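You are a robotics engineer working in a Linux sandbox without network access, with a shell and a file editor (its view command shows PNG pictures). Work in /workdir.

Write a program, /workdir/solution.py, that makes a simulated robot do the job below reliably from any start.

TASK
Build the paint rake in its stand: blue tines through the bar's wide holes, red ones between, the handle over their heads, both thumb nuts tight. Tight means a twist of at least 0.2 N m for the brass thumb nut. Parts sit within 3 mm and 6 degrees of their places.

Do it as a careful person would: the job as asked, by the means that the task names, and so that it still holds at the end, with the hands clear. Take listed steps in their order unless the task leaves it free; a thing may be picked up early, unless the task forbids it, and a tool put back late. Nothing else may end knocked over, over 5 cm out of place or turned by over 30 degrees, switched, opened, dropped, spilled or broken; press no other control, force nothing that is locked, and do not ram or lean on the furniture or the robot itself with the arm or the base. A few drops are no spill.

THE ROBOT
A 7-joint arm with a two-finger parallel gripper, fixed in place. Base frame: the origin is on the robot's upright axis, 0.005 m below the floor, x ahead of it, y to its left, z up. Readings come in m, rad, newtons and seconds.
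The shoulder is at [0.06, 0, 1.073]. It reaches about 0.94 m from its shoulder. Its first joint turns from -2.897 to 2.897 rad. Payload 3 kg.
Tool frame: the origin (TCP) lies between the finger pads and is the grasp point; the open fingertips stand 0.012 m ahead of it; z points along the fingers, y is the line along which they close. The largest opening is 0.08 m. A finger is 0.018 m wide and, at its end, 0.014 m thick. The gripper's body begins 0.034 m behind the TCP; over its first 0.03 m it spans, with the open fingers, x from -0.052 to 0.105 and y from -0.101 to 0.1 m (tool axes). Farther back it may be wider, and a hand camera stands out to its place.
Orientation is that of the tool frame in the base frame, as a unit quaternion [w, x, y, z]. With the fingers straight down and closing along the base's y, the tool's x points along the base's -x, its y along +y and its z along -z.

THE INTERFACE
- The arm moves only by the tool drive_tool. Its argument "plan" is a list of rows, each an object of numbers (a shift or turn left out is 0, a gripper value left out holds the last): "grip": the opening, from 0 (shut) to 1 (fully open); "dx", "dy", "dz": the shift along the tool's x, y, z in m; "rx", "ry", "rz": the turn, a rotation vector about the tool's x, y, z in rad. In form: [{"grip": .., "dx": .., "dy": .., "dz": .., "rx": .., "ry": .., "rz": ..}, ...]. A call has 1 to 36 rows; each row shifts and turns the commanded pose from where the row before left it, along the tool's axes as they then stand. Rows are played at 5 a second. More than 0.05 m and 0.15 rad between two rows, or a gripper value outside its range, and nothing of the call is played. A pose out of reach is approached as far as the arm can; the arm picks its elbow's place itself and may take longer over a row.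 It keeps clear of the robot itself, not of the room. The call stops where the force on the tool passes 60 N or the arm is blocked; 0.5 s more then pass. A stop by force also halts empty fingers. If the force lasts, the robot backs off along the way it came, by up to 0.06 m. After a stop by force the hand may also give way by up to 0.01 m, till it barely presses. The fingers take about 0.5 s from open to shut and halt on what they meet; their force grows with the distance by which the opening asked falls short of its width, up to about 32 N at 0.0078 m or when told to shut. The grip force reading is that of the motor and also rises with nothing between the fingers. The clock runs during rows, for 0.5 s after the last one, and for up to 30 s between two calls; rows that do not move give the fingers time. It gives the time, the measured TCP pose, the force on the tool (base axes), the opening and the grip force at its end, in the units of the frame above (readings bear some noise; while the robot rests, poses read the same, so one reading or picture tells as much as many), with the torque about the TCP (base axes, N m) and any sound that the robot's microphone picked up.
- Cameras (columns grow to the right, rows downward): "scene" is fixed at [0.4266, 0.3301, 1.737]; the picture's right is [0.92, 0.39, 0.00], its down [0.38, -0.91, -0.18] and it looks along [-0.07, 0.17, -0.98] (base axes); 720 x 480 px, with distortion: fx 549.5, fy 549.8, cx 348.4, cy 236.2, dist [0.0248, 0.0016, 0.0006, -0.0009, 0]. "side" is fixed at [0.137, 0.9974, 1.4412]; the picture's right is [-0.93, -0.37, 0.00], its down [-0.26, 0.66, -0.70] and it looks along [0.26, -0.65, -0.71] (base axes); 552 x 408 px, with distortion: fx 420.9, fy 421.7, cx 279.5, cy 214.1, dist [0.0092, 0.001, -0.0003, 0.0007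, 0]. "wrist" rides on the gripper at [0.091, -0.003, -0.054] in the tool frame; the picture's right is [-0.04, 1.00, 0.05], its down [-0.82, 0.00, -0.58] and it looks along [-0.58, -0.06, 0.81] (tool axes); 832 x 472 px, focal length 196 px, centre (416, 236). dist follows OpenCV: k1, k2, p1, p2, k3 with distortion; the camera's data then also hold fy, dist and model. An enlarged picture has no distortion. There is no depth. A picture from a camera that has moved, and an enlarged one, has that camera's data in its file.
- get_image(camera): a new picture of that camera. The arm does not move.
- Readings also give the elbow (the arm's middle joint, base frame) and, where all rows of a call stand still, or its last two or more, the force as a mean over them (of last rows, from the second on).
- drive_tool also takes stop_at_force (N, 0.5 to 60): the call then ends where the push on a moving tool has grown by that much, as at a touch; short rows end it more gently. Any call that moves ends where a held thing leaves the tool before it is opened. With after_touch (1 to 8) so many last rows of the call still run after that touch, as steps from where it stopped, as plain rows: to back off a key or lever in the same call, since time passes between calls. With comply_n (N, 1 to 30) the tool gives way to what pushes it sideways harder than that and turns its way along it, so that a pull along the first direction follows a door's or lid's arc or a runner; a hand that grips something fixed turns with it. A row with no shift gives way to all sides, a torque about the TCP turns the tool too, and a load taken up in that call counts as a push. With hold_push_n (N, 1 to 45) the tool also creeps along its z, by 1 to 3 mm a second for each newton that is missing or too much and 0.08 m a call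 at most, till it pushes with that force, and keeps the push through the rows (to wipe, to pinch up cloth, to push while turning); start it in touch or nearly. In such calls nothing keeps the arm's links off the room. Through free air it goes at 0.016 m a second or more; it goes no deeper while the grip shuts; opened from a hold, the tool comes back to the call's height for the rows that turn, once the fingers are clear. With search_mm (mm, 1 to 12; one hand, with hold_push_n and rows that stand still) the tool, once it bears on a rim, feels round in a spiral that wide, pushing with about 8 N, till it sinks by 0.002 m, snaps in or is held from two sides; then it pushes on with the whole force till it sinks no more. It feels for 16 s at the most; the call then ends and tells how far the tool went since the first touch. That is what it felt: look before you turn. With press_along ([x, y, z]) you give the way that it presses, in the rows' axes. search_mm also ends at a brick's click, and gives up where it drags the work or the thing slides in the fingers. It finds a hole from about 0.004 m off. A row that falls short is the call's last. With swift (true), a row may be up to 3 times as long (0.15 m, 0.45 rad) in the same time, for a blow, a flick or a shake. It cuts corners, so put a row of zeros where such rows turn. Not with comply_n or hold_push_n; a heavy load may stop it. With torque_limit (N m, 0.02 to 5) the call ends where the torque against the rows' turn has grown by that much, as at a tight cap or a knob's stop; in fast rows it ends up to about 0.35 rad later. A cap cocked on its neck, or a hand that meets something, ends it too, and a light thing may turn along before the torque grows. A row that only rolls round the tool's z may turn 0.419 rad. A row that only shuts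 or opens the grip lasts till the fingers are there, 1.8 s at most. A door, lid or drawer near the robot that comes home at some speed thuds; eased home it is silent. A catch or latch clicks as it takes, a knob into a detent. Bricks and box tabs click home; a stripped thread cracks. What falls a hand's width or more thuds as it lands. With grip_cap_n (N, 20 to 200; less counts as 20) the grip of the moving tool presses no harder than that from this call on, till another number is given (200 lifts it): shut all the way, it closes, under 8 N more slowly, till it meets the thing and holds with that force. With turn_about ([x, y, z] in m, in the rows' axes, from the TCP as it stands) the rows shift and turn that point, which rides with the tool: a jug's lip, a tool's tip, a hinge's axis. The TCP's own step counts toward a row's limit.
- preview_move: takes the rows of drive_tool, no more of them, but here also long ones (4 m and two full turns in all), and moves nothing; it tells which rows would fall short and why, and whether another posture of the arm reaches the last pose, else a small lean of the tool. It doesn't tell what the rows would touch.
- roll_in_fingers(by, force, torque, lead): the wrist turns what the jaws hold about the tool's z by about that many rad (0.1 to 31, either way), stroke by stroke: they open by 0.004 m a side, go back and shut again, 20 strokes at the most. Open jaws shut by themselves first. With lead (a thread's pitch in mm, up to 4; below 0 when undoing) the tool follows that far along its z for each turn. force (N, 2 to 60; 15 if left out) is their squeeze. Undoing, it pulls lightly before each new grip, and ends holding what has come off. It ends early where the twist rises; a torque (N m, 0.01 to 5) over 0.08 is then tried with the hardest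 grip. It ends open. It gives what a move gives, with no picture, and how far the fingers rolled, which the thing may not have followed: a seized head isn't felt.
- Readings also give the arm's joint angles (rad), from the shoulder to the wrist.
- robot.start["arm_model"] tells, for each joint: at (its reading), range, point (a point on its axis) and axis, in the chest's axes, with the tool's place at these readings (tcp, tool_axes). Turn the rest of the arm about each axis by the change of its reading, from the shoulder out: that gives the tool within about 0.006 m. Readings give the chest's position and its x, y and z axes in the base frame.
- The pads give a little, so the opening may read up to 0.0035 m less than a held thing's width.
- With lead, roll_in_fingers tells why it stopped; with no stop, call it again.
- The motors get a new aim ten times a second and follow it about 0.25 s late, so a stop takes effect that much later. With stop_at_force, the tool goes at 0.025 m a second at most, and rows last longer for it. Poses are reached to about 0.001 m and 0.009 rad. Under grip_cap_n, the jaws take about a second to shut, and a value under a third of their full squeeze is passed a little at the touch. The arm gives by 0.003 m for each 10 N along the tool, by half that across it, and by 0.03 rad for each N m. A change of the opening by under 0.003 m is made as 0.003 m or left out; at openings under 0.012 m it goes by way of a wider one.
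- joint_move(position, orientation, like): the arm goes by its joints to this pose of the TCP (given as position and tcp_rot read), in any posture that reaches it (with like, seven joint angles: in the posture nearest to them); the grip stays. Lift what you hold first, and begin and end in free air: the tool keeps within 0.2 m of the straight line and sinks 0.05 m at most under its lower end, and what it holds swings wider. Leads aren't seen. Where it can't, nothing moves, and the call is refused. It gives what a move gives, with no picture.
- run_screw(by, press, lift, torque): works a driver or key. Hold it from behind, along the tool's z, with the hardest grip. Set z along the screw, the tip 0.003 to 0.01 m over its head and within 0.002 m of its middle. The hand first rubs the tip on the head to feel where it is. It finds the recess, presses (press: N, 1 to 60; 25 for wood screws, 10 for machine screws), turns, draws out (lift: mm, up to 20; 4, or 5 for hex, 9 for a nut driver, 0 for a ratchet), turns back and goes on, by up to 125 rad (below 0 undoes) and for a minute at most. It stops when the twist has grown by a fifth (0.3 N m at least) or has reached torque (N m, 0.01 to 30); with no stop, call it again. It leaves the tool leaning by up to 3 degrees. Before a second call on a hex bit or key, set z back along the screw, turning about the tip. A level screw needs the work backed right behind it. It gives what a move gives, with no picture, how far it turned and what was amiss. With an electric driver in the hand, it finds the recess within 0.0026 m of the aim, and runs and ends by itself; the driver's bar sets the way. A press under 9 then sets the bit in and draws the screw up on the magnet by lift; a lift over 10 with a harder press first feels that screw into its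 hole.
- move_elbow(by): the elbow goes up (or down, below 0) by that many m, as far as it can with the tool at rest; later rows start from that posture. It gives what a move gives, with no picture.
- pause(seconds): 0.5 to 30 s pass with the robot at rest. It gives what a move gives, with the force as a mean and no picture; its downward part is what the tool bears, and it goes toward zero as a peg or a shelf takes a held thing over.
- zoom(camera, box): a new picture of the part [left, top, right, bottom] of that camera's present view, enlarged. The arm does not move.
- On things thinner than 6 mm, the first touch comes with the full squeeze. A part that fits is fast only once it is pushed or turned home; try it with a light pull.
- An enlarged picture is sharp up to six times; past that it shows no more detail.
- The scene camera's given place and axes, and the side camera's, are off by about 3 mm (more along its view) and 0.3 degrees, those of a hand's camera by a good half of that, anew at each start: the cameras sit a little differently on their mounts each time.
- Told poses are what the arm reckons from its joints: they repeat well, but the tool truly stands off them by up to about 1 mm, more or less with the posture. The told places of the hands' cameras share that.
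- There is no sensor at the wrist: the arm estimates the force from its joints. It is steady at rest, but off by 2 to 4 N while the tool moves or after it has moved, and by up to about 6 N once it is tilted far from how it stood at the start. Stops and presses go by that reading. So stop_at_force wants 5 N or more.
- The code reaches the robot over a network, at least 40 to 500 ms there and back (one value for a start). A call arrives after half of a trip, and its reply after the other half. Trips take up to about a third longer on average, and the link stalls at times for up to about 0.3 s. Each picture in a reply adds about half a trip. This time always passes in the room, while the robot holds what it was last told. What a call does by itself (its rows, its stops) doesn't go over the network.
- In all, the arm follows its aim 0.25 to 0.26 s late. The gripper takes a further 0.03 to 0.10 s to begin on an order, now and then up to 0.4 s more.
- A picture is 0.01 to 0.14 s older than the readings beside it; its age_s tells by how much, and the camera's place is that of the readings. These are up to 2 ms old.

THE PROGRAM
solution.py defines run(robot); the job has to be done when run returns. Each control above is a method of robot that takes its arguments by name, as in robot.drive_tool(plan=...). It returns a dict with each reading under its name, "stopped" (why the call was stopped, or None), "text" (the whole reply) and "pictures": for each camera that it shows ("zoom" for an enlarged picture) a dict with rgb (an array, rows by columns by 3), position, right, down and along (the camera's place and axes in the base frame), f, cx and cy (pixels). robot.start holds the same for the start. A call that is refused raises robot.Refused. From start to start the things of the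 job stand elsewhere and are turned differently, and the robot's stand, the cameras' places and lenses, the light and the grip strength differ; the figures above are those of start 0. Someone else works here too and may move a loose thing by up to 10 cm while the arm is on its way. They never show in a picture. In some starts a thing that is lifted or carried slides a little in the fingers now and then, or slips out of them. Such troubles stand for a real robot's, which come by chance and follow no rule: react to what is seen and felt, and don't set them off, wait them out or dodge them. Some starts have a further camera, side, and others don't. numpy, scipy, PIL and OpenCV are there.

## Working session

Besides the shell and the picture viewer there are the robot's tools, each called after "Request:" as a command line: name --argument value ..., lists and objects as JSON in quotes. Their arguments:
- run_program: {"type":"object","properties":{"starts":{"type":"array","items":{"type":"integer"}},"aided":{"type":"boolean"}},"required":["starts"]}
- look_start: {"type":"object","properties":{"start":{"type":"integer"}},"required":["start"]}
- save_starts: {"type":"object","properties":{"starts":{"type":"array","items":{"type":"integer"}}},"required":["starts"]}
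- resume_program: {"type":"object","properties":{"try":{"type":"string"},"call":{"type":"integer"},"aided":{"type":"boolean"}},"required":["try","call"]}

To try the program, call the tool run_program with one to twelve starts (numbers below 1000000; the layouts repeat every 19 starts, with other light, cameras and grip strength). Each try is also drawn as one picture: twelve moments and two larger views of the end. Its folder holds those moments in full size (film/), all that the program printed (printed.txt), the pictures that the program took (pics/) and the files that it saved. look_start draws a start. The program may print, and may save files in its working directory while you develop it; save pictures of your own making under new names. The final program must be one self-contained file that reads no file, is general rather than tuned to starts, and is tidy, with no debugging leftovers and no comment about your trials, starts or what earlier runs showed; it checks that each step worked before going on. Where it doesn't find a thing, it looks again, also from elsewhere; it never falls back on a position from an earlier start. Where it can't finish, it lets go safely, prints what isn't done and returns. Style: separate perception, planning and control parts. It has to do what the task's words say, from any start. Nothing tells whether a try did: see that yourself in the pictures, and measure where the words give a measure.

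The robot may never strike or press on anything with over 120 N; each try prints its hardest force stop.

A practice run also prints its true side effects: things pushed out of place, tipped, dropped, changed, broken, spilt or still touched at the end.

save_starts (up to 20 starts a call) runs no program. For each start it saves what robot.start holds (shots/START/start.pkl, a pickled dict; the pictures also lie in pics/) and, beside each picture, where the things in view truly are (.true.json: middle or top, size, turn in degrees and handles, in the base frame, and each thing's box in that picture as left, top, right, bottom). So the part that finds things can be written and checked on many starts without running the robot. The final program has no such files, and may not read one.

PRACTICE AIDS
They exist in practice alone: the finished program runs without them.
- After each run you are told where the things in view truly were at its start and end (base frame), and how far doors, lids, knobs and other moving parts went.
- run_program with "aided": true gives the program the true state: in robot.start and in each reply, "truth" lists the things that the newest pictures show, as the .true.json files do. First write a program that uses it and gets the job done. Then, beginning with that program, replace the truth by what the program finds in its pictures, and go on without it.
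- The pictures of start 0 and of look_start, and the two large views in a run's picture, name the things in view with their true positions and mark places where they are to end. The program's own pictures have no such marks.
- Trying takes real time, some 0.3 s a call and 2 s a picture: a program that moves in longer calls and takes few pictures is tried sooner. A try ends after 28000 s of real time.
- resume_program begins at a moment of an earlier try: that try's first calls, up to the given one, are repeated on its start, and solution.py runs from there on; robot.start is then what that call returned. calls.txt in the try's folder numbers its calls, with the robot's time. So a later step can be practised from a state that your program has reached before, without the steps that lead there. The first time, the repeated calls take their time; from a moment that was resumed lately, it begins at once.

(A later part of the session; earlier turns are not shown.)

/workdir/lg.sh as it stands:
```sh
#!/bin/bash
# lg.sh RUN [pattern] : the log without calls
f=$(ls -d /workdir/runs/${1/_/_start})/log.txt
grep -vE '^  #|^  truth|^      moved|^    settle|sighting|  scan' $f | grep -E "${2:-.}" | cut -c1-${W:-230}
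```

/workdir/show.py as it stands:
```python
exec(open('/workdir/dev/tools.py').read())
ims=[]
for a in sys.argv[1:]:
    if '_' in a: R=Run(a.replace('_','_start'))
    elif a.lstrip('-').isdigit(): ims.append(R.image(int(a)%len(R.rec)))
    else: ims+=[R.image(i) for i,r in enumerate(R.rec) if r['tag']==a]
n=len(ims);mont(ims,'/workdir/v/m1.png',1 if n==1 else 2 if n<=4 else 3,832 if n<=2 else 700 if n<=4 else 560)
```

```bash
cd /workdir && cat src/50_planning* src/10_geom*
```

```text
# =============================================================================
# Planning
# =============================================================================

SHOULDER = np.array([60.0, 0.0, 1073.0])
WRIST_BACK, WRIST_ASIDE = 207, 88       # from the TCP to the centre of the wrist
UPPER_ARM, FOREARM, FOREARM_KINK = 327, 393, 0.21
LEAST_REACH, EASY_REACH, FULL_REACH = 300, 706, 715     # from the shoulder to the centre of the wrist
ROLL_MIDDLE, ROLL_RANGE = 0.785, 2.6    # of the last joint, counted from the arm's bearing
FINGERS_DOWN = np.diag([-1.0, 1.0, -1.0])
CAMERA = Box((20, 112), (-18, 18), (-100, -44))
LEAST_PITCH, MOST_PITCH, MOST_LEAN = -0.5, 0.8, 0.56    # at which the hand still clears the table under its fingers
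WIDEST = 80
NUT_GRASP = FINGERTIP + 3.2             # the TCP's height above a nut's foot while it is turned


def all_round(degrees):
    return np.radians(np.arange(0, 360, degrees))


def bearing(point):
    return float(np.arctan2(point[1] - SHOULDER[1], point[0] - SHOULDER[0]))


def tool_at(position, facing, pitch=0.0):
    """Fingers down and the camera looking towards `facing`; a pitch lifts the camera."""
    return Pose(turn(Z * facing) @ FINGERS_DOWN @ turn(Y * pitch), np.array(position, float))


def wrist_roll(position, facing):
    """How far the last joint is from the middle of its range."""
    return wrap(facing - bearing(position) - ROLL_MIDDLE)


def facing_and_lean(tool):
    """The tool's yaw, unwrapped as the last joint demands, and the turn that leans it."""
    axis = np.cross(-Z, tool.R[:, 2])
    lean = unit(axis) * np.arctan2(length(axis), -tool.R[2, 2])
    facing = Pose(turn(-lean) @ tool.R @ FINGERS_DOWN).yaw
    return bearing(tool.p) + ROLL_MIDDLE + wrist_roll(tool.p, facing), lean


def facing_along(part):
    """That direction along a part which leaves the last joint more room."""
    return min((part.pose.yaw, part.pose.yaw + np.pi), key=lambda yaw: abs(wrist_roll(part.pose.p, yaw)))


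def facing_across(part):
    """That direction across a part which leads away from the robot."""
    return bearing(part.pose.p) + wrap(part.pose.yaw + np.pi / 2 - bearing(part.pose.p), np.pi)


def turned_towards(part, yaw):
    """A part that is the same from both ends, with its x axis nearest to a yaw."""
    flipped = abs(wrap(part.pose.yaw - yaw)) > np.pi / 2
    return part.placed(part.pose @ Pose(turn(Z * np.pi * flipped)))


def wrist_centre(tool):
    """Where the wrist's centre lies from the shoulder."""
    axis = tool.R[:, 2]
    behind = tool.p - WRIST_BACK * axis - SHOULDER
    return behind - WRIST_ASIDE * unit(behind - (behind @ axis) * axis)


def stretch(tool):
    return length(wrist_centre(tool))


def forearm(centre):
    """The forearm's direction with the elbow up."""
    cosine = (centre @ centre + FOREARM ** 2 - UPPER_ARM ** 2) / (2 * length(centre) * FOREARM)
    return turn((np.arccos(np.clip(cosine, -1, 1)) + FOREARM_KINK) * unit(np.cross(Z, centre))) @ unit(centre)


def within_reach(tool, reach=EASY_REACH):
    """The pose, drawn towards the robot as far as the arm needs."""
    for _ in range(500):
        if stretch(tool) > reach:
            tool = tool.shifted(-2 * heading(bearing(tool.p)))
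    return tool


def pull_needed(points):
    """The shift that brings the farthest of some points within reach of the upright tool."""
    tool = max((tool_at(point, 0) for point in points), key=stretch)
    return np.zeros(3) if stretch(tool) < FULL_REACH else within_reach(tool).p - tool.p


def path(start, end, stride):
    """Poses from one pose to another, at most `stride` and a small turn apart."""
    (facing0, lean0), (facing1, lean1) = facing_and_lean(start), facing_and_lean(end)
    swing = abs(facing1 - facing0) + length(lean1 - lean0)
    count = int(max(length(end.p - start.p) / stride, swing / 0.14)) + 1
    return [Pose(turn(lean0 + t * (lean1 - lean0)) @ tool_at(end.p, facing0 + t * (facing1 - facing0)).R,
                 start.p + t * (end.p - start.p)) for t in np.arange(1, count + 1) / count]


def spin(start, angle, stride=0.41):
    """Poses that only roll the tool about its own axis."""
    count = int(abs(angle) / stride) + 1
    return [start @ Pose(turn(Z * angle * t)) for t in np.arange(1, count + 1) / count]


def viewpoint(target, facing, height, ahead=0.25):
    """The tool `height` above a point, which the camera sees `ahead` of straight down (a slope)."""
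    facing = bearing(target) + ROLL_MIDDLE + np.clip(wrist_roll(target, facing), -ROLL_RANGE, ROLL_RANGE)
    return within_reach(tool_at(target + Z * height + heading(facing) * (90 - ahead * (height + 54)), facing))


def calibration_poses(bar):
    """Shifted, leant and turned views of the bar, which between them fix the camera's mount."""
    top, facing = bar.at(Z * BAR_TOP), facing_across(bar)
    middle = viewpoint(top, facing, 150)
    poses = [viewpoint(top, facing - 1.2, 150, 0.55)] if wrist_roll(top, facing) > 1.2 - ROLL_RANGE else []
    poses += [within_reach(middle.nudged(step)) for step in (
        (0, -110, 0, 0, 0, 0), (0, -55, 0, -0.35, 0, 0), (0, 55, 0, 0.35, 0, 0), (0, 110, 0, 0, 0, 0))]
    return poses + [viewpoint(top, facing + angle, 150, 0.55) for angle in (1.2, 2.4)]


def distance_to(box, points):
    """Distances from points to a box, below zero inside it."""
    beyond = np.maximum(box.low - points, points - box.high)
    return np.linalg.norm(np.maximum(beyond, 0), axis=1) + np.minimum(beyond.max(1), 0)


def clearance(tool, opening, obstacles):
    """The least distance from the hand to some points as it comes down to a pose."""
    near = obstacles[np.linalg.norm((obstacles - tool.p)[:, :2], axis=1) < 190]
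    boxes = hand_model(tool, opening).shape + [CAMERA]
    points = tool.inverse()(np.vstack([near, near - Z * 25, near - Z * 60]))
    points = points[points[:, 2] < 40]
    return min(distance_to(box, points).min(initial=100) for box in boxes)


def strain(tool):
    """A cost for coming near the ends of the arm's reach or of its last joint, or near a straight wrist."""
    (facing, lean), centre = facing_and_lean(tool), wrist_centre(tool)
    bend, aside, _ = turn(-Z * bearing(tool.p)) @ turn(-lean) @ forearm(centre)
    rolls = wrist_roll(tool.p, facing) - np.array([0, np.arctan2(aside, max(bend, 0.3))])
    reach = length(centre)
    excesses = (reach - EASY_REACH, reach - FULL_REACH, LEAST_REACH - reach, max(abs(rolls)) - ROLL_RANGE, 0.2 - bend)
    return np.maximum(excesses, 0) @ (1, 200, 2, 10000, 300)


def crowding(tool, opening, obstacles):
    """A cost for coming near obstacles."""
    room = clearance(tool, opening, obstacles)
    return 30 * max(4 - room, 0) + 0.5 * max(20 - room, 0)


def best_option(options, obstacles):
    """Of (tool pose, opening, drawback) options, the best for room, reach and drawback."""
    best, least = None, np.inf
    for cost, index in sorted((strain(tool) + drawback, index) for index, (tool, _, drawback) in enumerate(options)):
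        if cost >= least:
            break
        cost += crowding(*options[index][:2], obstacles)
        if cost < least:
            best, least = options[index], cost
    trace('      option', best[0], best[1], 'stretch', stretch(best[0]), 'room', clearance(*best[:2], obstacles), 'cost', least)
    return best[:2]


def lowest_grasp(pitch):
    """How high the TCP is when the fingers' lowest corner is a millimetre off the ground."""
    return 1 + FINGERTIP * np.cos(pitch) + 9 * abs(np.sin(pitch))


def lengthwise_grasps(part, width, foot, offsets, leans):
    """Grasps across a long part, `offsets` ahead of its middle; the first offset is the best."""
    options = []
    for facing, offset, pitch, lean in product(part.pose.yaw + np.array([0, np.pi]), offsets, (0, -0.2, 0.2), leans):
        grasp = tool_at((offset, 0, foot * part.scale[2] + lowest_grasp(pitch)), 0, pitch) @ Pose(turn(X * lean))
        drawback = 0.2 * abs(offset - offsets[0]) + 4 * abs(wrist_roll(part.pose.p, facing))
        options.append((turned_towards(part, facing).pose @ grasp, width * part.scale[1] + 16,
                        drawback + 300 * (abs(pitch) + abs(lean))))
    return options


def bar_grasps(bar):
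    return lengthwise_grasps(bar, BAR_WIDTH, 0.5, (0, *range(-60, 61, 5)), (0,))


def handle_grasps(handle):
    return lengthwise_grasps(handle, GRIP_WIDTH, 16, (-15, -25, 0, 15), (0, -0.15, 0.15, -0.3, 0.3))


def quarter_turns(part):
    """By how many quarter turns a long part has rolled over."""
    return round(np.arctan2(part.pose.R[2, 1], part.pose.R[2, 2]) / (np.pi / 2))


def edge_grasps(kind, part):
    """Shallow grasps of the upper edge of a long part that has rolled over."""
    roll = turn(-X * quarter_turns(part) * np.pi / 2)
    half = np.array([0, BAR_WIDTH, PLATES[kind]]) * part.scale / 2
    top = half * (Z + roll[:, 2])
    return [(part.pose @ Pose(roll, top) @ tool_at((x * part.scale[0], 0, FINGERTIP - 9), facing),
             2 * abs(half @ roll[:, 1]) + 14, abs(x) / 5)
            for x, facing in product((0, -28, 28, -56, 56) if kind == "bar" else (-66, 66), (0, np.pi))]


def low_grasp(part, facing, pitch):
    """The tool over the middle of a part, with the fingers as far down its sides as they go."""
    return tool_at((*part.middle[:2], part.foot + lowest_grasp(pitch)), facing, pitch)


def unlike(options, tools):
    """The options, with a drawback for resembling some poses of the tool."""
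    def resemblance(tool, other):
        return length(tool.p - other.p) < 20 and np.trace(tool.R.T @ other.R) > 1 + 2 * np.cos(0.5)

    return [(tool, opening, drawback + 60 * sum(resemblance(tool, other) for other in tools))
            for tool, opening, drawback in options]


def upright_grasps(part, opening, facing):
    """Grasps of a round part from all sides; `facing` is the best."""
    return [(low_grasp(part, yaw, 0), opening, 2 * abs(wrist_roll(part.pose.p, yaw) - wrist_roll(part.pose.p, facing)))
            for yaw in facing + all_round(10)]


def righting_grasps(part, opening):
    """Grasps of a round part that has fallen over, leaning so that the hand can turn it upright."""
    axis = part.pose.R[:, 2]
    facings = all_round(10) if axis[2] < -0.9 else [np.arctan2(axis[1], axis[0])]
    steepest = min(MOST_PITCH, part.pose.tilt)
    return [(low_grasp(part, facing, steepest - less), opening, 100 * less)
            for facing, less in product(facings, (0, 0.1))]


def makeshift_grasps(part, offsets=(0,), reluctance=50):
    """Grasps from any side, leaning or off centre, that serve to bring a round part to a better place."""
    corners, options = part.corners(), []
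    spot = np.append(part.middle[:2], part.foot)
    for facing in all_round(6):
        side = heading(facing + np.pi / 2)
        width, skew = np.ptp(corners @ side), abs(side @ part.pose.R[:, 2])
        for pitch, offset in product(np.arange(LEAST_PITCH + 0.1, MOST_PITCH + 0.01, 0.1), offsets):
            options.append((tool_at(spot + side * offset + Z * lowest_grasp(pitch), facing, pitch),
                            min(width + 13 + 2 * abs(offset), WIDEST),
                            reluctance + 15 * abs(pitch) + (20 if skew > 0.985 else 40 * skew) + abs(offset) / 2))
    return options


def fallen_tine_grasps(tine, reluctance):
    head = tine.carrying("head", (0, 0, 0))
    beside_shaft = [option for option in makeshift_grasps(head, (0, -12, 12), reluctance)
                    if abs(option[0].R[:, 1] @ tine.pose.R[:, 2]) < 0.65]
    return righting_grasps(head, 28) + makeshift_grasps(tine, (0,), reluctance) + beside_shaft


def raking_options(part):
    """Poses that set the tip of one wide open finger on a part that cannot be grasped where it lies."""
    hull = part.without_studs().hull()
    top = hull[hull[:, 2] > hull[:, 2].max() - 1.5]
    top = np.append(top[:, :2].mean(0), top[:, 2].max())
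    options = []
    for facing, pitch, side in product(all_round(6), (-0.4, 0, 0.4, 0.6, 0.8, 1.0), (-1, 1)):
        fingertip = np.array([-9 * np.sign(pitch), side * (WIDEST / 2 + 4), FINGERTIP])
        options.append((tool_at(top, facing, pitch) @ Pose(p=-fingertip), WIDEST, 10 * abs(pitch)))
    return options


def raking_shift(part, spots, obstacles):
    """The shift that takes a part into the open, within reach and towards places known to be on the table."""
    crowd, table = KDTree(obstacles[:, :2]), KDTree(spots or [SHOULDER])

    def cost(shift):
        way = np.linspace(part.middle, part.middle + shift, 7)
        rooms = crowd.query(way[:, :2])[0]
        return (max(60 - rooms[-1], 0) + 10 * max(min(rooms[0], 25) - rooms.min(), 0)
                + 2 * max(stretch(tool_at(way[-1], 0)) - 650, 0) + 0.5 * table.query(way[-1])[0])

    return min((60 * heading(angle) for angle in all_round(15)), key=cost)


def parking_options(load, attitude, opening, spots, obstacles):
    """Poses that put a load on the table where it is easy to take again.

    The load is given in the tool's frame, and `attitude` turns the tool from upright.
    """
    crowd, table, options = KDTree(obstacles[:, :2]), KDTree(spots), []
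    is_round = np.ptp(load.corners(), axis=0).max() < WIDEST
    for spot, facing in product(spots, all_round(15)):
        tool = tool_at(spot, facing) @ Pose(attitude)
        hang = tool.p[2] - load.placed(tool @ load.pose).foot
        tool = tool.shifted(Z * max(hang, lowest_grasp(np.arcsin(tool.R[2, 0])) - 1))
        part = load.placed(tool @ load.pose)
        room = crowd.query(part.hull()[:, :2])[0].min()
        drawback = max(70 - room, 0.1 * (room - 70), 20 * (25 - room)) + max(stretch(tool_at(spot, 0)) - 650, 0)
        drawback += table.query(part.corners())[0].max()
        if is_round and part.pose.tilt > 0.5:
            again = righting_grasps(part, opening)[0][0]
            drawback += strain(again) + crowding(again, opening, obstacles)
        options.append((tool, opening, drawback))
    return options


def settled_grip(tool, part):
    """The part's pose in the tool's frame once the pads have squared and centred it."""
    grip = tool.inverse() @ part.pose
    if abs(grip.R[1, 2]) > 0.9:
        return grip
    axis = unit(grip.R[:, 2] * [1, 0, 1])
    return Pose(np.column_stack([np.cross(Y, axis), Y, axis]), grip.p * [1, 0, 1])


def righting_pitch(grip):
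    """The tool's pitch at which what it holds is upright."""
    return float(np.arctan2(grip.R[0, 2], -grip.R[2, 2]))


def free_arc(point, opening, obstacles):
    """The widest range of facings (least, most) through which the upright hand can turn at a point."""
    facings = bearing(point) + ROLL_MIDDLE + np.linspace(-2.3, 2.3, 47)
    rooms = np.array([clearance(tool_at(point, facing), opening, obstacles) for facing in facings])
    free = np.flatnonzero(rooms >= min(3, np.median(rooms)))
    arc = max(np.split(free, np.flatnonzero(np.diff(free) > 1) + 1), key=len)
    return facings[arc[0]], facings[arc[-1]]


def probing_offsets(step):
    """Where to try a fit: at the aim, then on opposite sides of it in two rings."""
    return [np.zeros(3)] + [side * step * radius * heading(start + third * np.pi / 3)
                            for (radius, start), third, side in product(((1, 0), (1.8, 0.5)), range(3), (1, -1))]


"""Builds the paint rake in its stand: bar, six tines, handle, two thumb nuts.

Perception fits solid models of the parts to the pictures, planning turns the
parts' poses into poses of the tool, and control moves the arm and checks every
step by sight and by touch.  All lengths in this file are millimetres; the class
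Robot converts them.
"""
from contextlib import suppress
from dataclasses import dataclass, field, replace
from functools import partial
from itertools import chain, product

import cv2
import numpy as np
from scipy.fft import fft2, ifft2
from scipy.ndimage import gaussian_filter1d
from scipy.spatial import KDTree
from scipy.spatial.transform import Rotation

# =============================================================================
# Geometry
# =============================================================================

X, Y, Z = np.eye(3)


def turn(vector):
    """Rotation matrix of a rotation vector."""
    return cv2.Rodrigues(np.asarray(vector, float))[0]


def turn_vector(matrix):
    return Rotation.from_matrix(matrix).as_rotvec()


def unit(v):
    return v / np.maximum(np.linalg.norm(v, axis=-1, keepdims=True), 1e-12)


def length(v):
    return float(np.linalg.norm(v))


def heading(yaw):
    return np.array([np.cos(yaw), np.sin(yaw), 0.0])


def wrap(angle, period=2 * np.pi):
    return (angle + period / 2) % period - period / 2


@dataclass(frozen=True)
class Pose:
    R: np.ndarray = field(default_factory=lambda: np.eye(3))
    p: np.ndarray = field(default_factory=lambda: np.zeros(3))

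    def __matmul__(self, other):
        return Pose(self.R @ other.R, self.R @ other.p + self.p)

    def __call__(self, points):
        return np.asarray(points, float) @ self.R.T + self.p

    def inverse(self):
        return Pose(self.R.T, -self.R.T @ self.p)

    def shifted(self, by):
        return Pose(self.R, self.p + by)

    def at_height(self, z):
        return Pose(self.R, np.array([self.p[0], self.p[1], z]))

    def nudged(self, step):
        """Shifted by step[:3] and turned by step[3:6] in its own axes."""
        return self @ Pose(turn(step[3:6]), np.asarray(step[:3], float))

    @property
    def yaw(self):
        return float(np.arctan2(self.R[1, 0], self.R[0, 0]))

    @property
    def tilt(self):
        return float(np.arccos(np.clip(self.R[2, 2], -1, 1)))


def upright(position, yaw):
    return Pose(turn(Z * yaw), np.array(position, float))
```

```bash
cd /workdir && W=200 ./lg.sh 030_50 | sed -n '/STEP the first nut/,/TROUBLE the second nut/p'
```

```text
STEP the first nut at call 180 real 273 cpu 8
inspect nut [pic 47 rec 55] <nut [788.78 477.18 784.16] yaw 6.00 tilt 0.0 sup 0.95>
      option <[788.49 477.01 800.38] [-158.25  -51.42  -40.41]> 36.26 stretch 707.03 room 21.95 cost 58.53
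  last look [pic 48 rec 56] <nut [788.6  477.2  784.55] yaw 6.00 tilt 0.0 sup 0.95> [0.11 0.19 0.01] 0.00
      option <[427.53 495.13 800.25] [169.46 -22.31  43.23]> 34.40 stretch 509.39 room 22.12 cost 21.30
inspect nut [pic 49 rec 57] <nut [427.29 497.19 784.2 ] yaw 164.75 tilt 0.2 sup 0.97>
  two views [pic 49 rec 58] <nut [427.22 497.25 784.09] yaw 171.58 tilt 0.3 sup 0.98> -0.12
  two views [pic 50 rec 59] <nut [427.22 497.25 784.09] yaw 171.58 tilt 0.3 sup 0.98>
      option <[427.29 497.26 797.13] [  77.95 -162.25   -0.  ]> 37.26 stretch 534.65 room 61.51 cost 0.00
  last look [pic 51 rec 60] <nut [427.55 496.75 784.2 ] yaw 171.58 tilt 0.0 sup 0.99> [ 0.26 -0.51  0.07] 0.00
TROUBLE the first nut a move was cut short (stopped in row 8: the held thing left the tool; the commanded pose is now the measured one)
AGAIN the first nut at call 206 real 319 cpu 12
  track stand [pic 52 rec 61] <stand [498.89 602.07 784.41] yaw 141.28 tilt 0.0 sup 0.75>
  track bar [pic 52 rec 62] <bar [498.84 602.79 840.91] yaw 141.34 tilt 0.0 sup 0.89> [-0.03  0.03 -0.09]
  nut on stud [pic 53 rec 63] <nut [569.68 545.9  875.45] yaw 141.34 tilt 0.0 sup 0.33> gap -0.73 [-0.08 -0.21 42.38]
  candidates nut [pic 54 rec 64]
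inspect nut [pic 54 rec 65] None <nut [515.35 527.47 784.16] yaw 73.01 tilt 0.0 sup 0.00>
  candidates nut [pic 55 rec 66] <nut [457.88 452.25 798.69] yaw 145.18 tilt 7.8 sup 0.70> <nut [712.3  528.51 784.16] yaw 0.00 tilt 0.0 sup 0.65> <nut [625.67 566.83 816.14] yaw -44.01 tilt 93.6 sup 
  candidates nut [pic 56 rec 67] <nut [460.04 452.96 784.16] yaw 53.90 tilt 0.0 sup 0.81> <nut [392.58 449.53 793.99] yaw 145.91 tilt 93.2 sup 0.58>
inspect nut [pic 56 rec 68] <nut [460.04 452.96 784.16] yaw 53.90 tilt 0.0 sup 0.81> <nut [392.58 449.53 793.99] yaw 145.91 tilt 93.2 sup 0.58>
      option <[460.4  453.35 796.29] [  77.98 -162.23   -0.  ]> 37.26 stretch 521.53 room 69.99 cost 0.00
  last look [pic 57 rec 69] <nut [460.32 452.47 783.27] yaw 53.91 tilt 0.0 sup 0.64> [-0.08 -0.87 -0.02] 0.00
  in hand [pic 58 rec 70] <nut [570.04 551.36 907.1 ] yaw 86.14 tilt 11.4 sup 0.70> [ 0.   -0.   12.83] [-4.83  0.13 18.04] [  0.1  -11.34   0.01]
  in hand [pic 59 rec 71] <nut [568.92 547.24 911.92] yaw 155.38 tilt 0.7 sup 0.70> [-4.83  0.13 18.04] [-5.92  0.13 18.65] [  0.2  -11.71   0.01]
  stud [pic 58 rec 72] <stud [569.77 546.28 840.88] yaw 141.34 tilt 0.0 sup 0.98> [-0.02  0.24 -0.02]
  stud [pic 59 rec 73] <stud [569.77 546.28 840.88] yaw 141.34 tilt 0.0 sup 0.98>
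  nut down [ 0.13  0.69 -3.84]
  in hand [pic 60 rec 74] <nut [571.04 545.35 899.8 ] yaw 155.16 tilt 0.8 sup 0.70> [-5.92  0.13 18.65] [-4.36  0.17 17.81] [  0.24 -10.87   0.03]
  nut down [-0.51  0.19 -2.79]
  in hand [pic 61 rec 75] <nut [570.72 546.64 898.26] yaw 155.14 tilt 0.9 sup 0.72> [-4.36  0.17 17.81] [-5.03  0.14 18.17] [  0.27 -11.4    0.08]
  nut down [ 0.22  0.17 -3.48]
  in hand [pic 62 rec 76] <nut [567.23 547.3  897.22] yaw 155.10 tilt 1.1 sup 0.69> [-5.03  0.14 18.17] [-6.8   0.08 19.1 ] [  0.32 -12.36   0.11]
  nut down [ 0.08  0.57 -4.09]
  in hand [pic 63 rec 77] <nut [570.91 546.52 899.69] yaw 155.07 tilt 0.9 sup 0.69> [-6.8   0.08 19.1 ] [-5.22  0.11 18.27] [  0.34 -11.45   0.14]
  nut down [ 0.13  0.49 -3.32]
  in hand [pic 64 rec 78] <nut [570.08 544.02 899.5 ] yaw 155.11 tilt 0.8 sup 0.69> [-5.22  0.11 18.27] [-3.71  0.17 17.49] [  0.39 -10.34   0.12]
  nut down [-0.2  -0.59 -7.14]
    stroke 1.50
  nut on stud [pic 65 rec 79] <nut [569.99 548.77 879.15] yaw 0.00 tilt 0.0 sup 0.64> gap 2.97 [-3.74  3.62 22.8 ]
TROUBLE the first nut the nut is not on its stud
AGAIN the first nut at call 267 real 433 cpu 23
  track stand [pic 66 rec 80] <stand [498.87 602.22 784.42] yaw 141.29 tilt 0.0 sup 0.76>
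  track bar [pic 66 rec 81] <bar [498.68 602.7  840.9 ] yaw 141.21 tilt 0.0 sup 0.85> [-0.09  0.35 -0.01]
  nut on stud [pic 67 rec 82] <nut [569.38 545.19 880.2 ] yaw 141.21 tilt 0.0 sup 0.65> gap 4.03 [ 1.    0.45 38.16]
    stroke 2.50
    stroke 2.50
    stroke 2.50
    stroke 2.50
    stroke 2.50
    stroke 1.52
  nut on stud [pic 68 rec 83] <nut [569.43 544.4  877.98] yaw 141.21 tilt 0.0 sup 0.59> gap 1.81 [ 1.04  0.72 15.39]
TROUBLE the first nut the nut is not on its stud
AGAIN the first nut at call 306 real 502 cpu 24
  track stand [pic 69 rec 84] <stand [498.91 602.21 784.52] yaw 141.28 tilt 0.0 sup 0.73>
  track bar [pic 69 rec 85] <bar [498.67 602.12 840.99] yaw 141.14 tilt 0.0 sup 0.85> [-0.35  0.46  0.09]
  nut on stud [pic 70 rec 86] <nut [569.66 544.64 878.04] yaw 141.14 tilt 0.0 sup 0.68> gap 1.78 [ 0.96  0.19 39.96]
STEP the second nut at call 312 real 508 cpu 25
inspect nut [pic 71 rec 87] <nut [712.22 528.5  784.16] yaw 5.00 tilt 0.0 sup 0.95>
      option <[712.18 528.47 799.36] [-33.91 159.54   5.13]> 36.21 stretch 703.36 room 25.16 cost 54.50
  last look [pic 72 rec 88] <nut [711.82 528.34 784.28] yaw 5.00 tilt 0.0 sup 0.97> [-0.35 -0.13  0.05] 0.00
      option <[414.14 523.41 799.18] [-21.25 161.44   3.23]> 34.20 stretch 509.63 room 28.63 cost 18.51
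inspect nut [pic 73 rec 89] <nut [414.35 525.13 784.18] yaw 15.10 tilt 0.2 sup 0.99>
  two views [pic 73 rec 90] <nut [414.18 524.94 784.5 ] yaw 20.50 tilt 0.1 sup 0.97> 0.32
  two views [pic 74 rec 91] <nut [414.18 524.94 784.5 ] yaw 20.50 tilt 0.1 sup 0.97>
      option <[414.2  524.96 797.52] [  77.69 -162.37   -0.  ]> 37.26 stretch 549.56 room 44.75 cost 0.00
  last look [pic 75 rec 92] <nut [411.18 526.71 784.52] yaw 20.50 tilt 0.0 sup 0.07> [-3.03  1.76  0.  ] 0.00
TROUBLE the second nut the part is no longer where it was
```

```bash
cd /workdir && python3 show.py 030_50 67 69 70 82 86 103 && grep -nE '^  truth' runs/030_start50/log.txt | cut -c1-400 | grep -i nut | tail -12
```

```text
622:  truth ('brass thumb nut', (0.569, 0.546, 0.888), -161.0, 180) ('broad blue tine', (0.548, 0.563, 0.839), 41.0, 0) ('fine red tine', (0.468, 0.626, 0.839), 106.0, 0) ('fine red tine', (0.488, 0.611, 0.839), -56.0, 0) ('fine red tine', (0.508, 0.594, 0.839), -73.0, 0) ('fine red tine', (0.528, 0.579, 0.839), -163.0, 0) ('rake bar', (0.498, 0.602, 0.866), -39.0, 0)
624:  truth ('brass thumb nut', (0.57, 0.546, 0.888), 55.0, 180) ('broad blue tine', (0.45, 0.643, 0.839), -49.0, 0) ('fine red tine', (0.509, 0.595, 0.839), -74.0, 0)
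633:  truth ('brass thumb nut', (0.57, 0.546, 0.888), -32.0, 180) ('broad blue tine', (0.548, 0.562, 0.839), 41.0, 0)
635:  truth ('brass thumb nut', (0.57, 0.545, 0.888), -32.0, 180) ('fine red tine', (0.509, 0.594, 0.839), -74.0, 0)
664:  truth ('brass thumb nut', (0.712, 0.528, 0.791), 7.0, 1)
667:  truth ('brass thumb nut', (0.415, 0.523, 0.922), -2.0, 1)
670:  truth ('brass thumb nut', (0.415, 0.523, 0.804), -2.0, 1)
672:  truth ('brass thumb nut', (0.414, 0.524, 0.791), -2.0, 1)
674:  truth ('brass thumb nut', (0.414, 0.525, 0.791), -2.0, 0)
691:  truth ('brass thumb nut', (0.437, 0.453, 0.791), -1.0, 0)
730:  truth ('brass thumb nut', (0.463, 0.268, 0.236), 24.0, 141)
733:  truth ('brass thumb nut', (1.414, -0.279, 0.005), 32.0, 90)
```

View /workdir/v/m1.png

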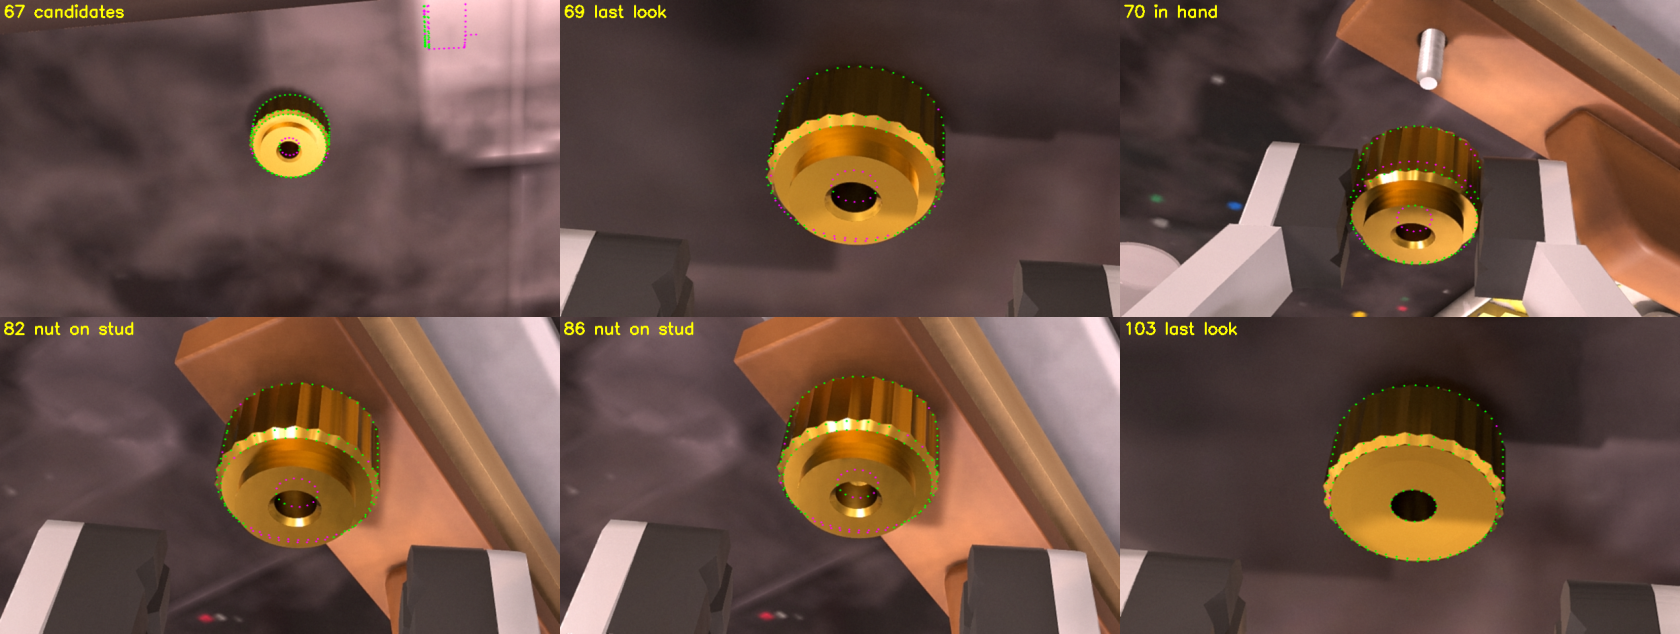

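```bash
cd /workdir && cat src/40_detect* src/45_measure*
```

```text
# =============================================================================
# Perception: finding the parts
# =============================================================================

def warmth(rgb):
    return rgb[..., 0] - rgb[..., 2]


def brightness(rgb):
    return (rgb[..., 0] + rgb[..., 1]) / 2


def greyness(rgb):
    return rgb.min(-1) - 0.5 * np.ptp(rgb, axis=-1)


def redness(rgb):
    return 255 * (rgb[..., 0] - 2 * rgb[..., 1] + np.minimum(rgb[..., 1], rgb[..., 2])) / (rgb[..., 0] + 25)


def blueness(rgb):
    return 255 * (rgb[..., 2] - rgb[..., 0]) / (rgb[..., 2] + 25)


def saturation(rgb):
    return np.ptp(rgb, axis=-1) / (rgb.max(-1) + 5)


def yellowness(rgb):
    """The hue of a warm colour: 0 is red and 1 is yellow."""
    return (rgb[..., 1] - rgb[..., 2]) / np.maximum(warmth(rgb), 1)


CHANNELS = {"bar": (warmth, brightness), "handle": (warmth, redness), "stand": (greyness,),
            "loaded stand": (), "block": (warmth, brightness), "nut": (warmth, brightness),
            "red": (redness,), "blue": (blueness,)}
FACE_LEVELS = {"bar": (BAR_TOP,), "handle": (PLATE_TOP,), "stand": (FOOT_TOP, STAND_TOP),
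               "loaded stand": (FOOT_TOP, SEAT + BAR_TOP), "block": (BLOCK_TOP,), "nut": (NUT_TOP,)}
LEAST_SUPPORT = {"bar": 0.6, "handle": 0.6, "stand": 0.42, "loaded stand": 0.4, "block": 0.55, "nut": 0.55,
                 "red": 0.55, "blue": 0.55}
TUMBLED = freedom(10, 10, 10, 0.2, 0.2, 0.2)
# How a part that has been dropped may come to lie, with its length along x.
TUMBLES = {**{kind: [turn(Y * pitch) @ turn(X * roll) for pitch, roll in product((0, -0.28, 0.28), rolls)]
              for kind, rolls in (("bar", (0, -1.57, 1.57, -1.93, 1.93)), ("handle", (0, -1.76, 1.76, np.pi)))},
           "nut": [np.eye(3), turn(Y * np.pi)] + [turn(Z * k * np.pi / 4) @ turn(Y * np.pi / 2) for k in range(8)],
           **{colour: [turn(Y * pitch) for pitch in (1.47, -1.47, 1, -1)] for colour in SHAFT_RADII}}


def blobs(view, channel, thinnest):
    """Outlines of the patches that stand out in a colour channel, at a ladder of thresholds."""
    image = cv2.GaussianBlur(channel(view.rgb), (0, 0), 0.8)
    for level in np.concatenate([np.geomspace(12, 80, 12), np.arange(92, 250, 12)]):
        mask = cv2.morphologyEx((image > level).astype(np.uint8), cv2.MORPH_OPEN, np.ones((thinnest, thinnest)))
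        for contour in cv2.findContours(mask, cv2.RETR_LIST, cv2.CHAIN_APPROX_SIMPLE)[0]:
            if -cv2.contourArea(contour, oriented=True) > 20:
                yield contour[:, 0].astype(float)


def footprint(view, pixels, z):
    """Centre, yaw and sides of the rectangle round an outline cast on a level, and its fill."""
    points = view.on_level(pixels, z)[:, :2].astype(np.float32)
    centre, sides, degrees = cv2.minAreaRect(points)
    yaw = np.radians(degrees + (90 if sides[1] > sides[0] else 0))
    fill = cv2.contourArea(points) / max(sides[0] * sides[1], 1)
    return np.array([*centre, z]), yaw, np.array([max(sides), min(sides)]) + 1e-3, fill


def patch_guesses(view, kind, table, scale, slack, attitudes=(np.eye(3),)):
    """Poses and sizes at which the model would cover a patch of the picture: the best for each attitude."""
    slender = kind in SHAFT_RADII
    patches = [footprint(view, outline, table) for channel in CHANNELS[kind]
               for outline in blobs(view, channel, 1 if slender else 3)]
    guesses = []
    for attitude in attitudes:
        model = Part(SHAPES[kind], Pose(attitude), scale).standing_on(0).without_studs()
        size, found = np.ptp(model.corners(), axis=0).max(), []
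        for centre, yaw, sides, fill in patches:
            if fill < (0.25 if slender else 0.5) or not 0.6 < sides[0] / size < 2.6 or length(centre[:2]) > 1100:
                continue
            part = model.placed(upright(centre, yaw) @ model.pose)
            for _ in range(3):
                middle, _, expected, _ = footprint(view, view.project(part.corners()), table)
                growth = np.clip(part.scale[0] / scale[0] * sides[0] / expected[0], *slack)
                part = Part(part.shape, part.pose.shifted(0.85 * (centre - middle)), scale * growth)
            misfit = np.abs(np.log(sides / expected)) @ [1, 0.4]
            if misfit < (0.5 if kind in ("nut", "block") else 0.25) and (kind != "nut" or is_brass(view, part)):
                found.append((misfit, len(found), replace(part, shape=SHAPES[kind])))
        guesses += distinct([part for _, _, part in sorted(found)], 4)[:60 // len(attitudes) if kind == "nut" else 10]
    return guesses


def distinct(parts, apart):
    kept = []
    for part in parts:
        if all(length(part.pose.p - other.pose.p) > apart for other in kept):
            kept.append(part)
    return kept


def edge_directions(view, points):
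    """The edges of a view on a level grid, as complex numbers of twice their angle."""
    pixels = view.project(points)
    image = cv2.GaussianBlur(np.sqrt(view.sample(pixels) + 8) @ EDGE_COLOURS.T, (0, 0), 1.0)
    slope = (cv2.Sobel(image, -1, 1, 0) + 1j * cv2.Sobel(image, -1, 0, 1)) / 8
    doubled = (slope ** 2).sum(-1)
    return -doubled / (np.abs(doubled) + 0.03) * view.frames(points, 6)


def edge_guesses(view, kind, around, scale, cell=2.0, cells=384):
    """Upright poses near a point of the table at which the model's level edges meet the view's."""
    points, tangents = (np.vstack(column) for column in
                        zip(*(solid.outline(FROM_ABOVE) for solid in SHAPES[kind])))
    steps = (np.arange(cells) - cells // 2) * cell
    grid = np.stack(np.meshgrid(steps, steps, [0]), -1)[:, :, 0] + around
    levels = [(fft2(edge_directions(view, grid + Z * z * scale[2])),
               (points[:, 2] == z) & (tangents[:, 2] == 0)) for z in FACE_LEVELS[kind]]
    best, best_yaw = np.zeros((2, cells, cells), np.float32)
    for yaw in np.radians(np.arange(0, 1 if kind == "nut" else 180, 2)):
        spectrum = 0
        for directions, chosen in levels:
            spots = np.round(points[chosen] * scale @ turn(Z * yaw).T / cell).astype(int)
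            template = np.zeros((cells, cells), np.complex64)
            template[spots[:, 1], spots[:, 0]] = (tangents[chosen] @ [1, 1j, 0] * np.exp(1j * yaw)) ** 2
            spectrum = spectrum + directions * fft2(template).conj()
        votes = ifft2(spectrum).real
        best_yaw[votes > best] = yaw
        best = np.maximum(best, votes)
    peaks = np.argwhere((best == cv2.dilate(best, np.ones((9, 9)))) & (best > 0))
    peaks = sorted(map(tuple, peaks), key=lambda peak: -best[peak])[:10]
    return [Part(SHAPES[kind], upright(grid[peak], best_yaw[peak]), scale) for peak in peaks]


def face_colour(view, part, points):
    """Median colour of the visible ones among some points of a part, or None."""
    world = part.at(points)
    seen = view.shows(world) & ~part.hides(world, view.camera.p)
    return np.median(view.colours(world[seen]), 0) if seen.any() else None


def is_hole(view, part, spot):
    """Whether a spot on a level face is much darker than the ring round it."""
    inside, around = (face_colour(view, part, circle(np.array(spot), radius)[0]) for radius in (0.8, 8))
    return inside is not None and around is not None and inside[0] < 0.8 * around[0]


def is_brass(view, nut):
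    colour = np.median(view.colours(nut.at(circle(Z * 0.6 * NUT_TOP, 8)[0])), 0)
    return colour.max() > 235 or saturation(colour) > 0.4 and 0.3 < yellowness(colour) < 1.1


def head_colour(view, head, *others):
    """'red' or 'blue' if a tine's head fills this place, else None.  If its outline fits, it may be pale with glare."""
    points = head.at(np.vstack([circle(Z * z, radius)[0] for z in (2, 6, 10) for radius in (2, 5)]))
    seen = view.shows(points)
    for other in others:
        seen &= ~other.hides(points, view.camera.p)
    if not seen.any():
        return None
    colours = view.colours(points[seen])
    if np.mean(blueness(colours) > 25) > 0.4:
        return "blue"
    if np.mean((redness(colours) > 70) & (yellowness(colours) < 0.2)) > 0.4:
        return "red"
    if head.support > 0.7:
        return "red" if np.median(blueness(colours)) < -45 else "blue"
    return None


def has_flank_of(kind, view, part):
    """Whether a long part that is seen from the side, where its holes don't show, is of the right wood."""
    z = BAR_TOP / 2 if kind == "bar" else GRIP_TOP / 2
    colour = np.median(view.colours(part.at([(x, 0, z) for x in range(-30, 31, 10)])), 0)
    if kind == "bar":
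        return saturation(colour) > 0.1 and yellowness(colour) > 0.45
    return saturation(colour) > 0.25 and yellowness(colour) < 0.55


def has_colours_of(kind, view, part):
    if kind in PLATES and abs(part.pose.R[:, 2] @ unit(part.middle - view.camera.p)) < 0.3:
        return part.support > 0.8 and view.frames(part.corners()).all() and has_flank_of(kind, view, part)
    if kind == "bar":
        return sum(is_hole(view, part, spot) for spot in product(HOLE_XS, [0], (0, BAR_TOP))) >= 4
    if kind == "handle":
        colour = face_colour(view, part, list(product((-85, -70, 70, 85), [0], (0, PLATE_TOP))))
        return (colour is not None and saturation(colour) > 0.25 and yellowness(colour) < 0.55
                and any(is_hole(view, part, spot) for spot in product(STUD_XS, [0], (0, PLATE_TOP)))
                and not any(is_hole(view, part, spot) for spot in product((-70, 70), [0], (0, BAR_TOP))))
    if kind in ("stand", "loaded stand"):
        colour = face_colour(view, part, [(x, y, FOOT_TOP) for x in range(-80, 81, 20) for y in (-28, 28)])
        return colour is not None and saturation(colour) < 0.33 and colour.max() > 60
    if kind == "block":
        colour = face_colour(view, part, [(x, 0, BLOCK_TOP) for x in (-50, -20, 0, 20, 50)])
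        seats = sum(bool(head_colour(view, part.carrying("head", seat))) or is_hole(view, part, seat)
                    for seat in BLOCK_SEATS)
        return colour is not None and saturation(colour) > 0.1 and yellowness(colour) > 0.25 and seats >= 4
    if kind == "nut":
        on_its_rim = abs(part.pose.R[2, 2]) < 0.5
        return is_brass(view, part) and (on_its_rim or any(is_hole(view, part, Z * z) for z in (0, NUT_TOP)))
    return head_colour(view, part) == kind


def convincing(view, kind, parts):
    """Those of the parts that fit the view in outline and colour, the best first."""
    parts = [part for part in parts if part.support > LEAST_SUPPORT[kind] and has_colours_of(kind, view, part)
             and (kind not in SHAFT_RADII or view.frames(part.corners()).all())]
    return distinct(sorted(parts, key=lambda part: -part.support), 18)


def confirmed(view, kind, guesses, slack=0.0):
    """Those of some level guesses that can be slid to fit the view."""
    free = freedom(15, 15, yaw=0 if kind == "nut" else 0.15, width=slack)
    return convincing(view, kind, [fit([view], guess, free, 4 if kind == "nut" else 6) for guess in guesses])


def detect(view, kind, around, scale):
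    """Upright parts of a kind on the table, within some 400 mm of a point on it."""
    if kind not in FACE_LEVELS:
        return []
    guesses = patch_guesses(view, kind, around[2], scale, (1, 1)) + edge_guesses(view, kind, around, scale)
    return confirmed(view, kind, [guess for guess in guesses if length(guess.pose.p - around) < 550])


def along_sight(view, part, factor):
    """The part at `factor` times its distance from the camera."""
    return part.placed(part.pose.shifted((factor - 1) * (part.pose.p - view.camera.p)))


def in_line(view, part, other):
    """Whether two parts are at the same place in a view."""
    return length(np.cross(unit(part.middle - view.camera.p), other.middle - view.camera.p)) < 10


def detect_dropped(view, kind, table, scale):
    """Parts of a kind that lie any way up, on the table or on something else."""
    if kind not in TUMBLES:
        return []
    guesses = [replace(along_sight(view, guess, scale[0] / guess.scale[0]), scale=scale)
               for guess in patch_guesses(view, kind, table, scale, (1, 1.5), TUMBLES[kind])]
    parts = [fit([view], guess, TUMBLED, 6 if kind in PLATES else 3) for guess in guesses]
    return convincing(view, kind, [part for part in parts if -25 < part.foot - table < 120])


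# =============================================================================
# Perception: measuring
# =============================================================================

LYING = freedom(5, 5, 1, yaw=0.05)
RESTING = freedom(3, 3, 3, 0.05, 0.05, 0.05)
HELD = {"bar": freedom(5, 0.5, 5, 0.01, 0.1, 0.01), "handle": freedom(5, 0.5, 5, 0.01, 0.1, 0.01),
        "nut": freedom(0.3, 0.3, 3, 0.01, 0.1), "red": freedom(0.3, 0.3, 3, 0.03, 0.05),
        "blue": freedom(0.3, 0.3, 3, 0.03, 0.05)}


def sliding(part):
    """The freedom of a part to slide and turn a little on a level, whichever way up it lies."""
    upward = np.abs(part.pose.R[2])
    return freedom(*0.2 + 3 * np.sqrt(1 - np.minimum(upward, 1) ** 2), *0.03 * upward)


def best_fit(views, guesses, free, reach, others=()):
    return max((fit(views, guess, free, reach, others) for guess in guesses), key=lambda part: part.support)


def upturned(nut):
    return nut.placed(nut.pose @ Pose(turn(Y * np.pi), Z * NUT_TOP * nut.scale[2]))


def head_in_bar(view, bar, x, highest):
    """The head of the tine in a hole of the bar, standing up to `highest` above its seat, or None."""
    for rise in range(0, highest + 1, 4):
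        head = fit([view], bar.carrying("head", (x, 0, BAR_TOP + rise)), freedom(0.7, 0.7, 2), 3, [bar])
        trace('  head', view, head, bar.local(head.pose.p) - (x, 0, BAR_TOP))
        if head.support > 0.5 and head_colour(view, head, bar) == tine_colour(x):
            return head
    return None


def tine_in_block(views, block, seat, expected):
    """The colour of the tine in a seat of the block, or None.  Where none is expected, its outline has to fit too."""
    for view in views:
        head = fit([view], block.carrying("head", seat), freedom(1, 1, 0.5), 2)
        if head_colour(view, head) and (expected or head.support > 0.65):
            return head_colour(view, head)
    return None


def sight_bar(view, level, scale, slack, *guesses):
    """Bars in a view whose height and size are known only roughly."""
    guesses = [*guesses, *(fit([view], guess, freedom(15, 15, yaw=0.05, width=0.05), 12) for guess in guesses)]
    return confirmed(view, "bar", patch_guesses(view, "bar", level, scale, (1 - slack, 1 + slack)) + guesses, 0.1)


def triangulate(first, second):
    """The bar at its true height and size, from two (view, bar) pairs that assumed a height."""
    eyes = [view.camera.p for view, _ in (first, second)]
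    rays = [bar.at(Z * BAR_TOP) - view.camera.p for view, bar in (first, second)]
    sizes = [240 * bar.scale[0] for _, bar in (first, second)]
    system = np.vstack([np.column_stack([rays[0], -rays[1]]), [sizes[0], -sizes[1]]])
    gap = np.append(eyes[1] - eyes[0], 0)
    factors = np.linalg.lstsq(system, gap, rcond=None)[0]
    if length(gap) < 80 or length(system @ factors - gap) > 20:
        return None
    bar = second[1]
    return Part(bar.shape, Pose(bar.pose.R, eyes[1] + factors[1] * (bar.pose.p - eyes[1])),
                factors[1] * bar.scale)


def held_part(view, kind, grip, scale):
    """The part in the fingers.  It may have slid or swung since it was seen at `grip`."""
    def after(slip):
        slide, sink, swing = slip
        tool = view.hand.pose.nudged((slide, 0, sink, 0, swing, 0))
        return fit([view], Part(SHAPES[kind], tool @ grip, scale), HELD[kind], 3)

    best = after((0, 0, 0))
    slides = (0, -6, 6) if kind in PLATES else (0, -3, 3)
    for swing, sink, slide in product((0, -0.08, 0.08, -0.18, 0.18, -0.3, 0.3), (0, 4, 8), slides):
        if best.support > 0.72:
            break
        best = max(best, after((slide, sink, swing)), key=lambda part: part.support)
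    return best


def peak_twist(moments, idle):
    """The most twist that noisy readings vouch for.  It rises and falls as the pads slip over the knurls."""
    highest = np.sort(moments)[::-1] - np.mean(idle)
    return max(np.mean(highest[:count]) - doubt for count, doubt in zip(range(1, len(highest) + 1), (0.12, 0.06, 0.03)))


def sustained(moments, idle):
    """Whether a firm twist has lasted so long that more than the nut may be turning."""
    return len(moments) >= 4 and min(moments[-4:]) - np.mean(idle) > 0.22


def raised_points(views, table):
    """Points of whatever stands on the table, from three views a little apart."""
    first, *others = views
    rows, columns = first.rgb.shape[:2]
    pixels = np.stack(np.meshgrid(np.arange(columns), np.arange(rows)), -1)
    anchors = np.float32(list(product((0.3 * columns, 0.7 * columns), (0.1 * rows, 0.5 * rows))))
    heights = np.arange(-30, 180, 5)
    images = [cv2.GaussianBlur(np.sqrt(view.rgb + 4), (0, 0), 0.7) for view in views]
    images = [image - cv2.blur(image, (15, 15)) for image in images]
    costs = np.zeros((len(heights), rows, columns), np.float32)
    for cost, height in zip(costs, heights):
        for view, image in zip(others, images[1:]):
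            warp = cv2.getPerspectiveTransform(np.float32(view.project(first.on_level(anchors, table + height))), anchors)
            cost += cv2.blur(np.abs(cv2.warpPerspective(image, warp, (columns, rows)) - images[0]).sum(-1), (7, 7))
    best = heights[costs.argmin(0)]
    rival = np.where(np.abs(heights[:, None, None] - best) > 20, costs, np.inf).min(0)
    sure = (best > 25) & (best < 150) & (rival > 1.6 * costs.min(0) + 0.1)
    sure = cv2.erode(sure.astype(np.uint8), np.ones((3, 3))) > 0
    points = first.on_level(pixels[sure], table + best[sure][:, None])
    points = 4 * np.unique(np.round(points[first.shows(points)] / 4), axis=0)
    return points[KDTree(points).query_ball_point(points, 12, return_length=True) >= 12]
```

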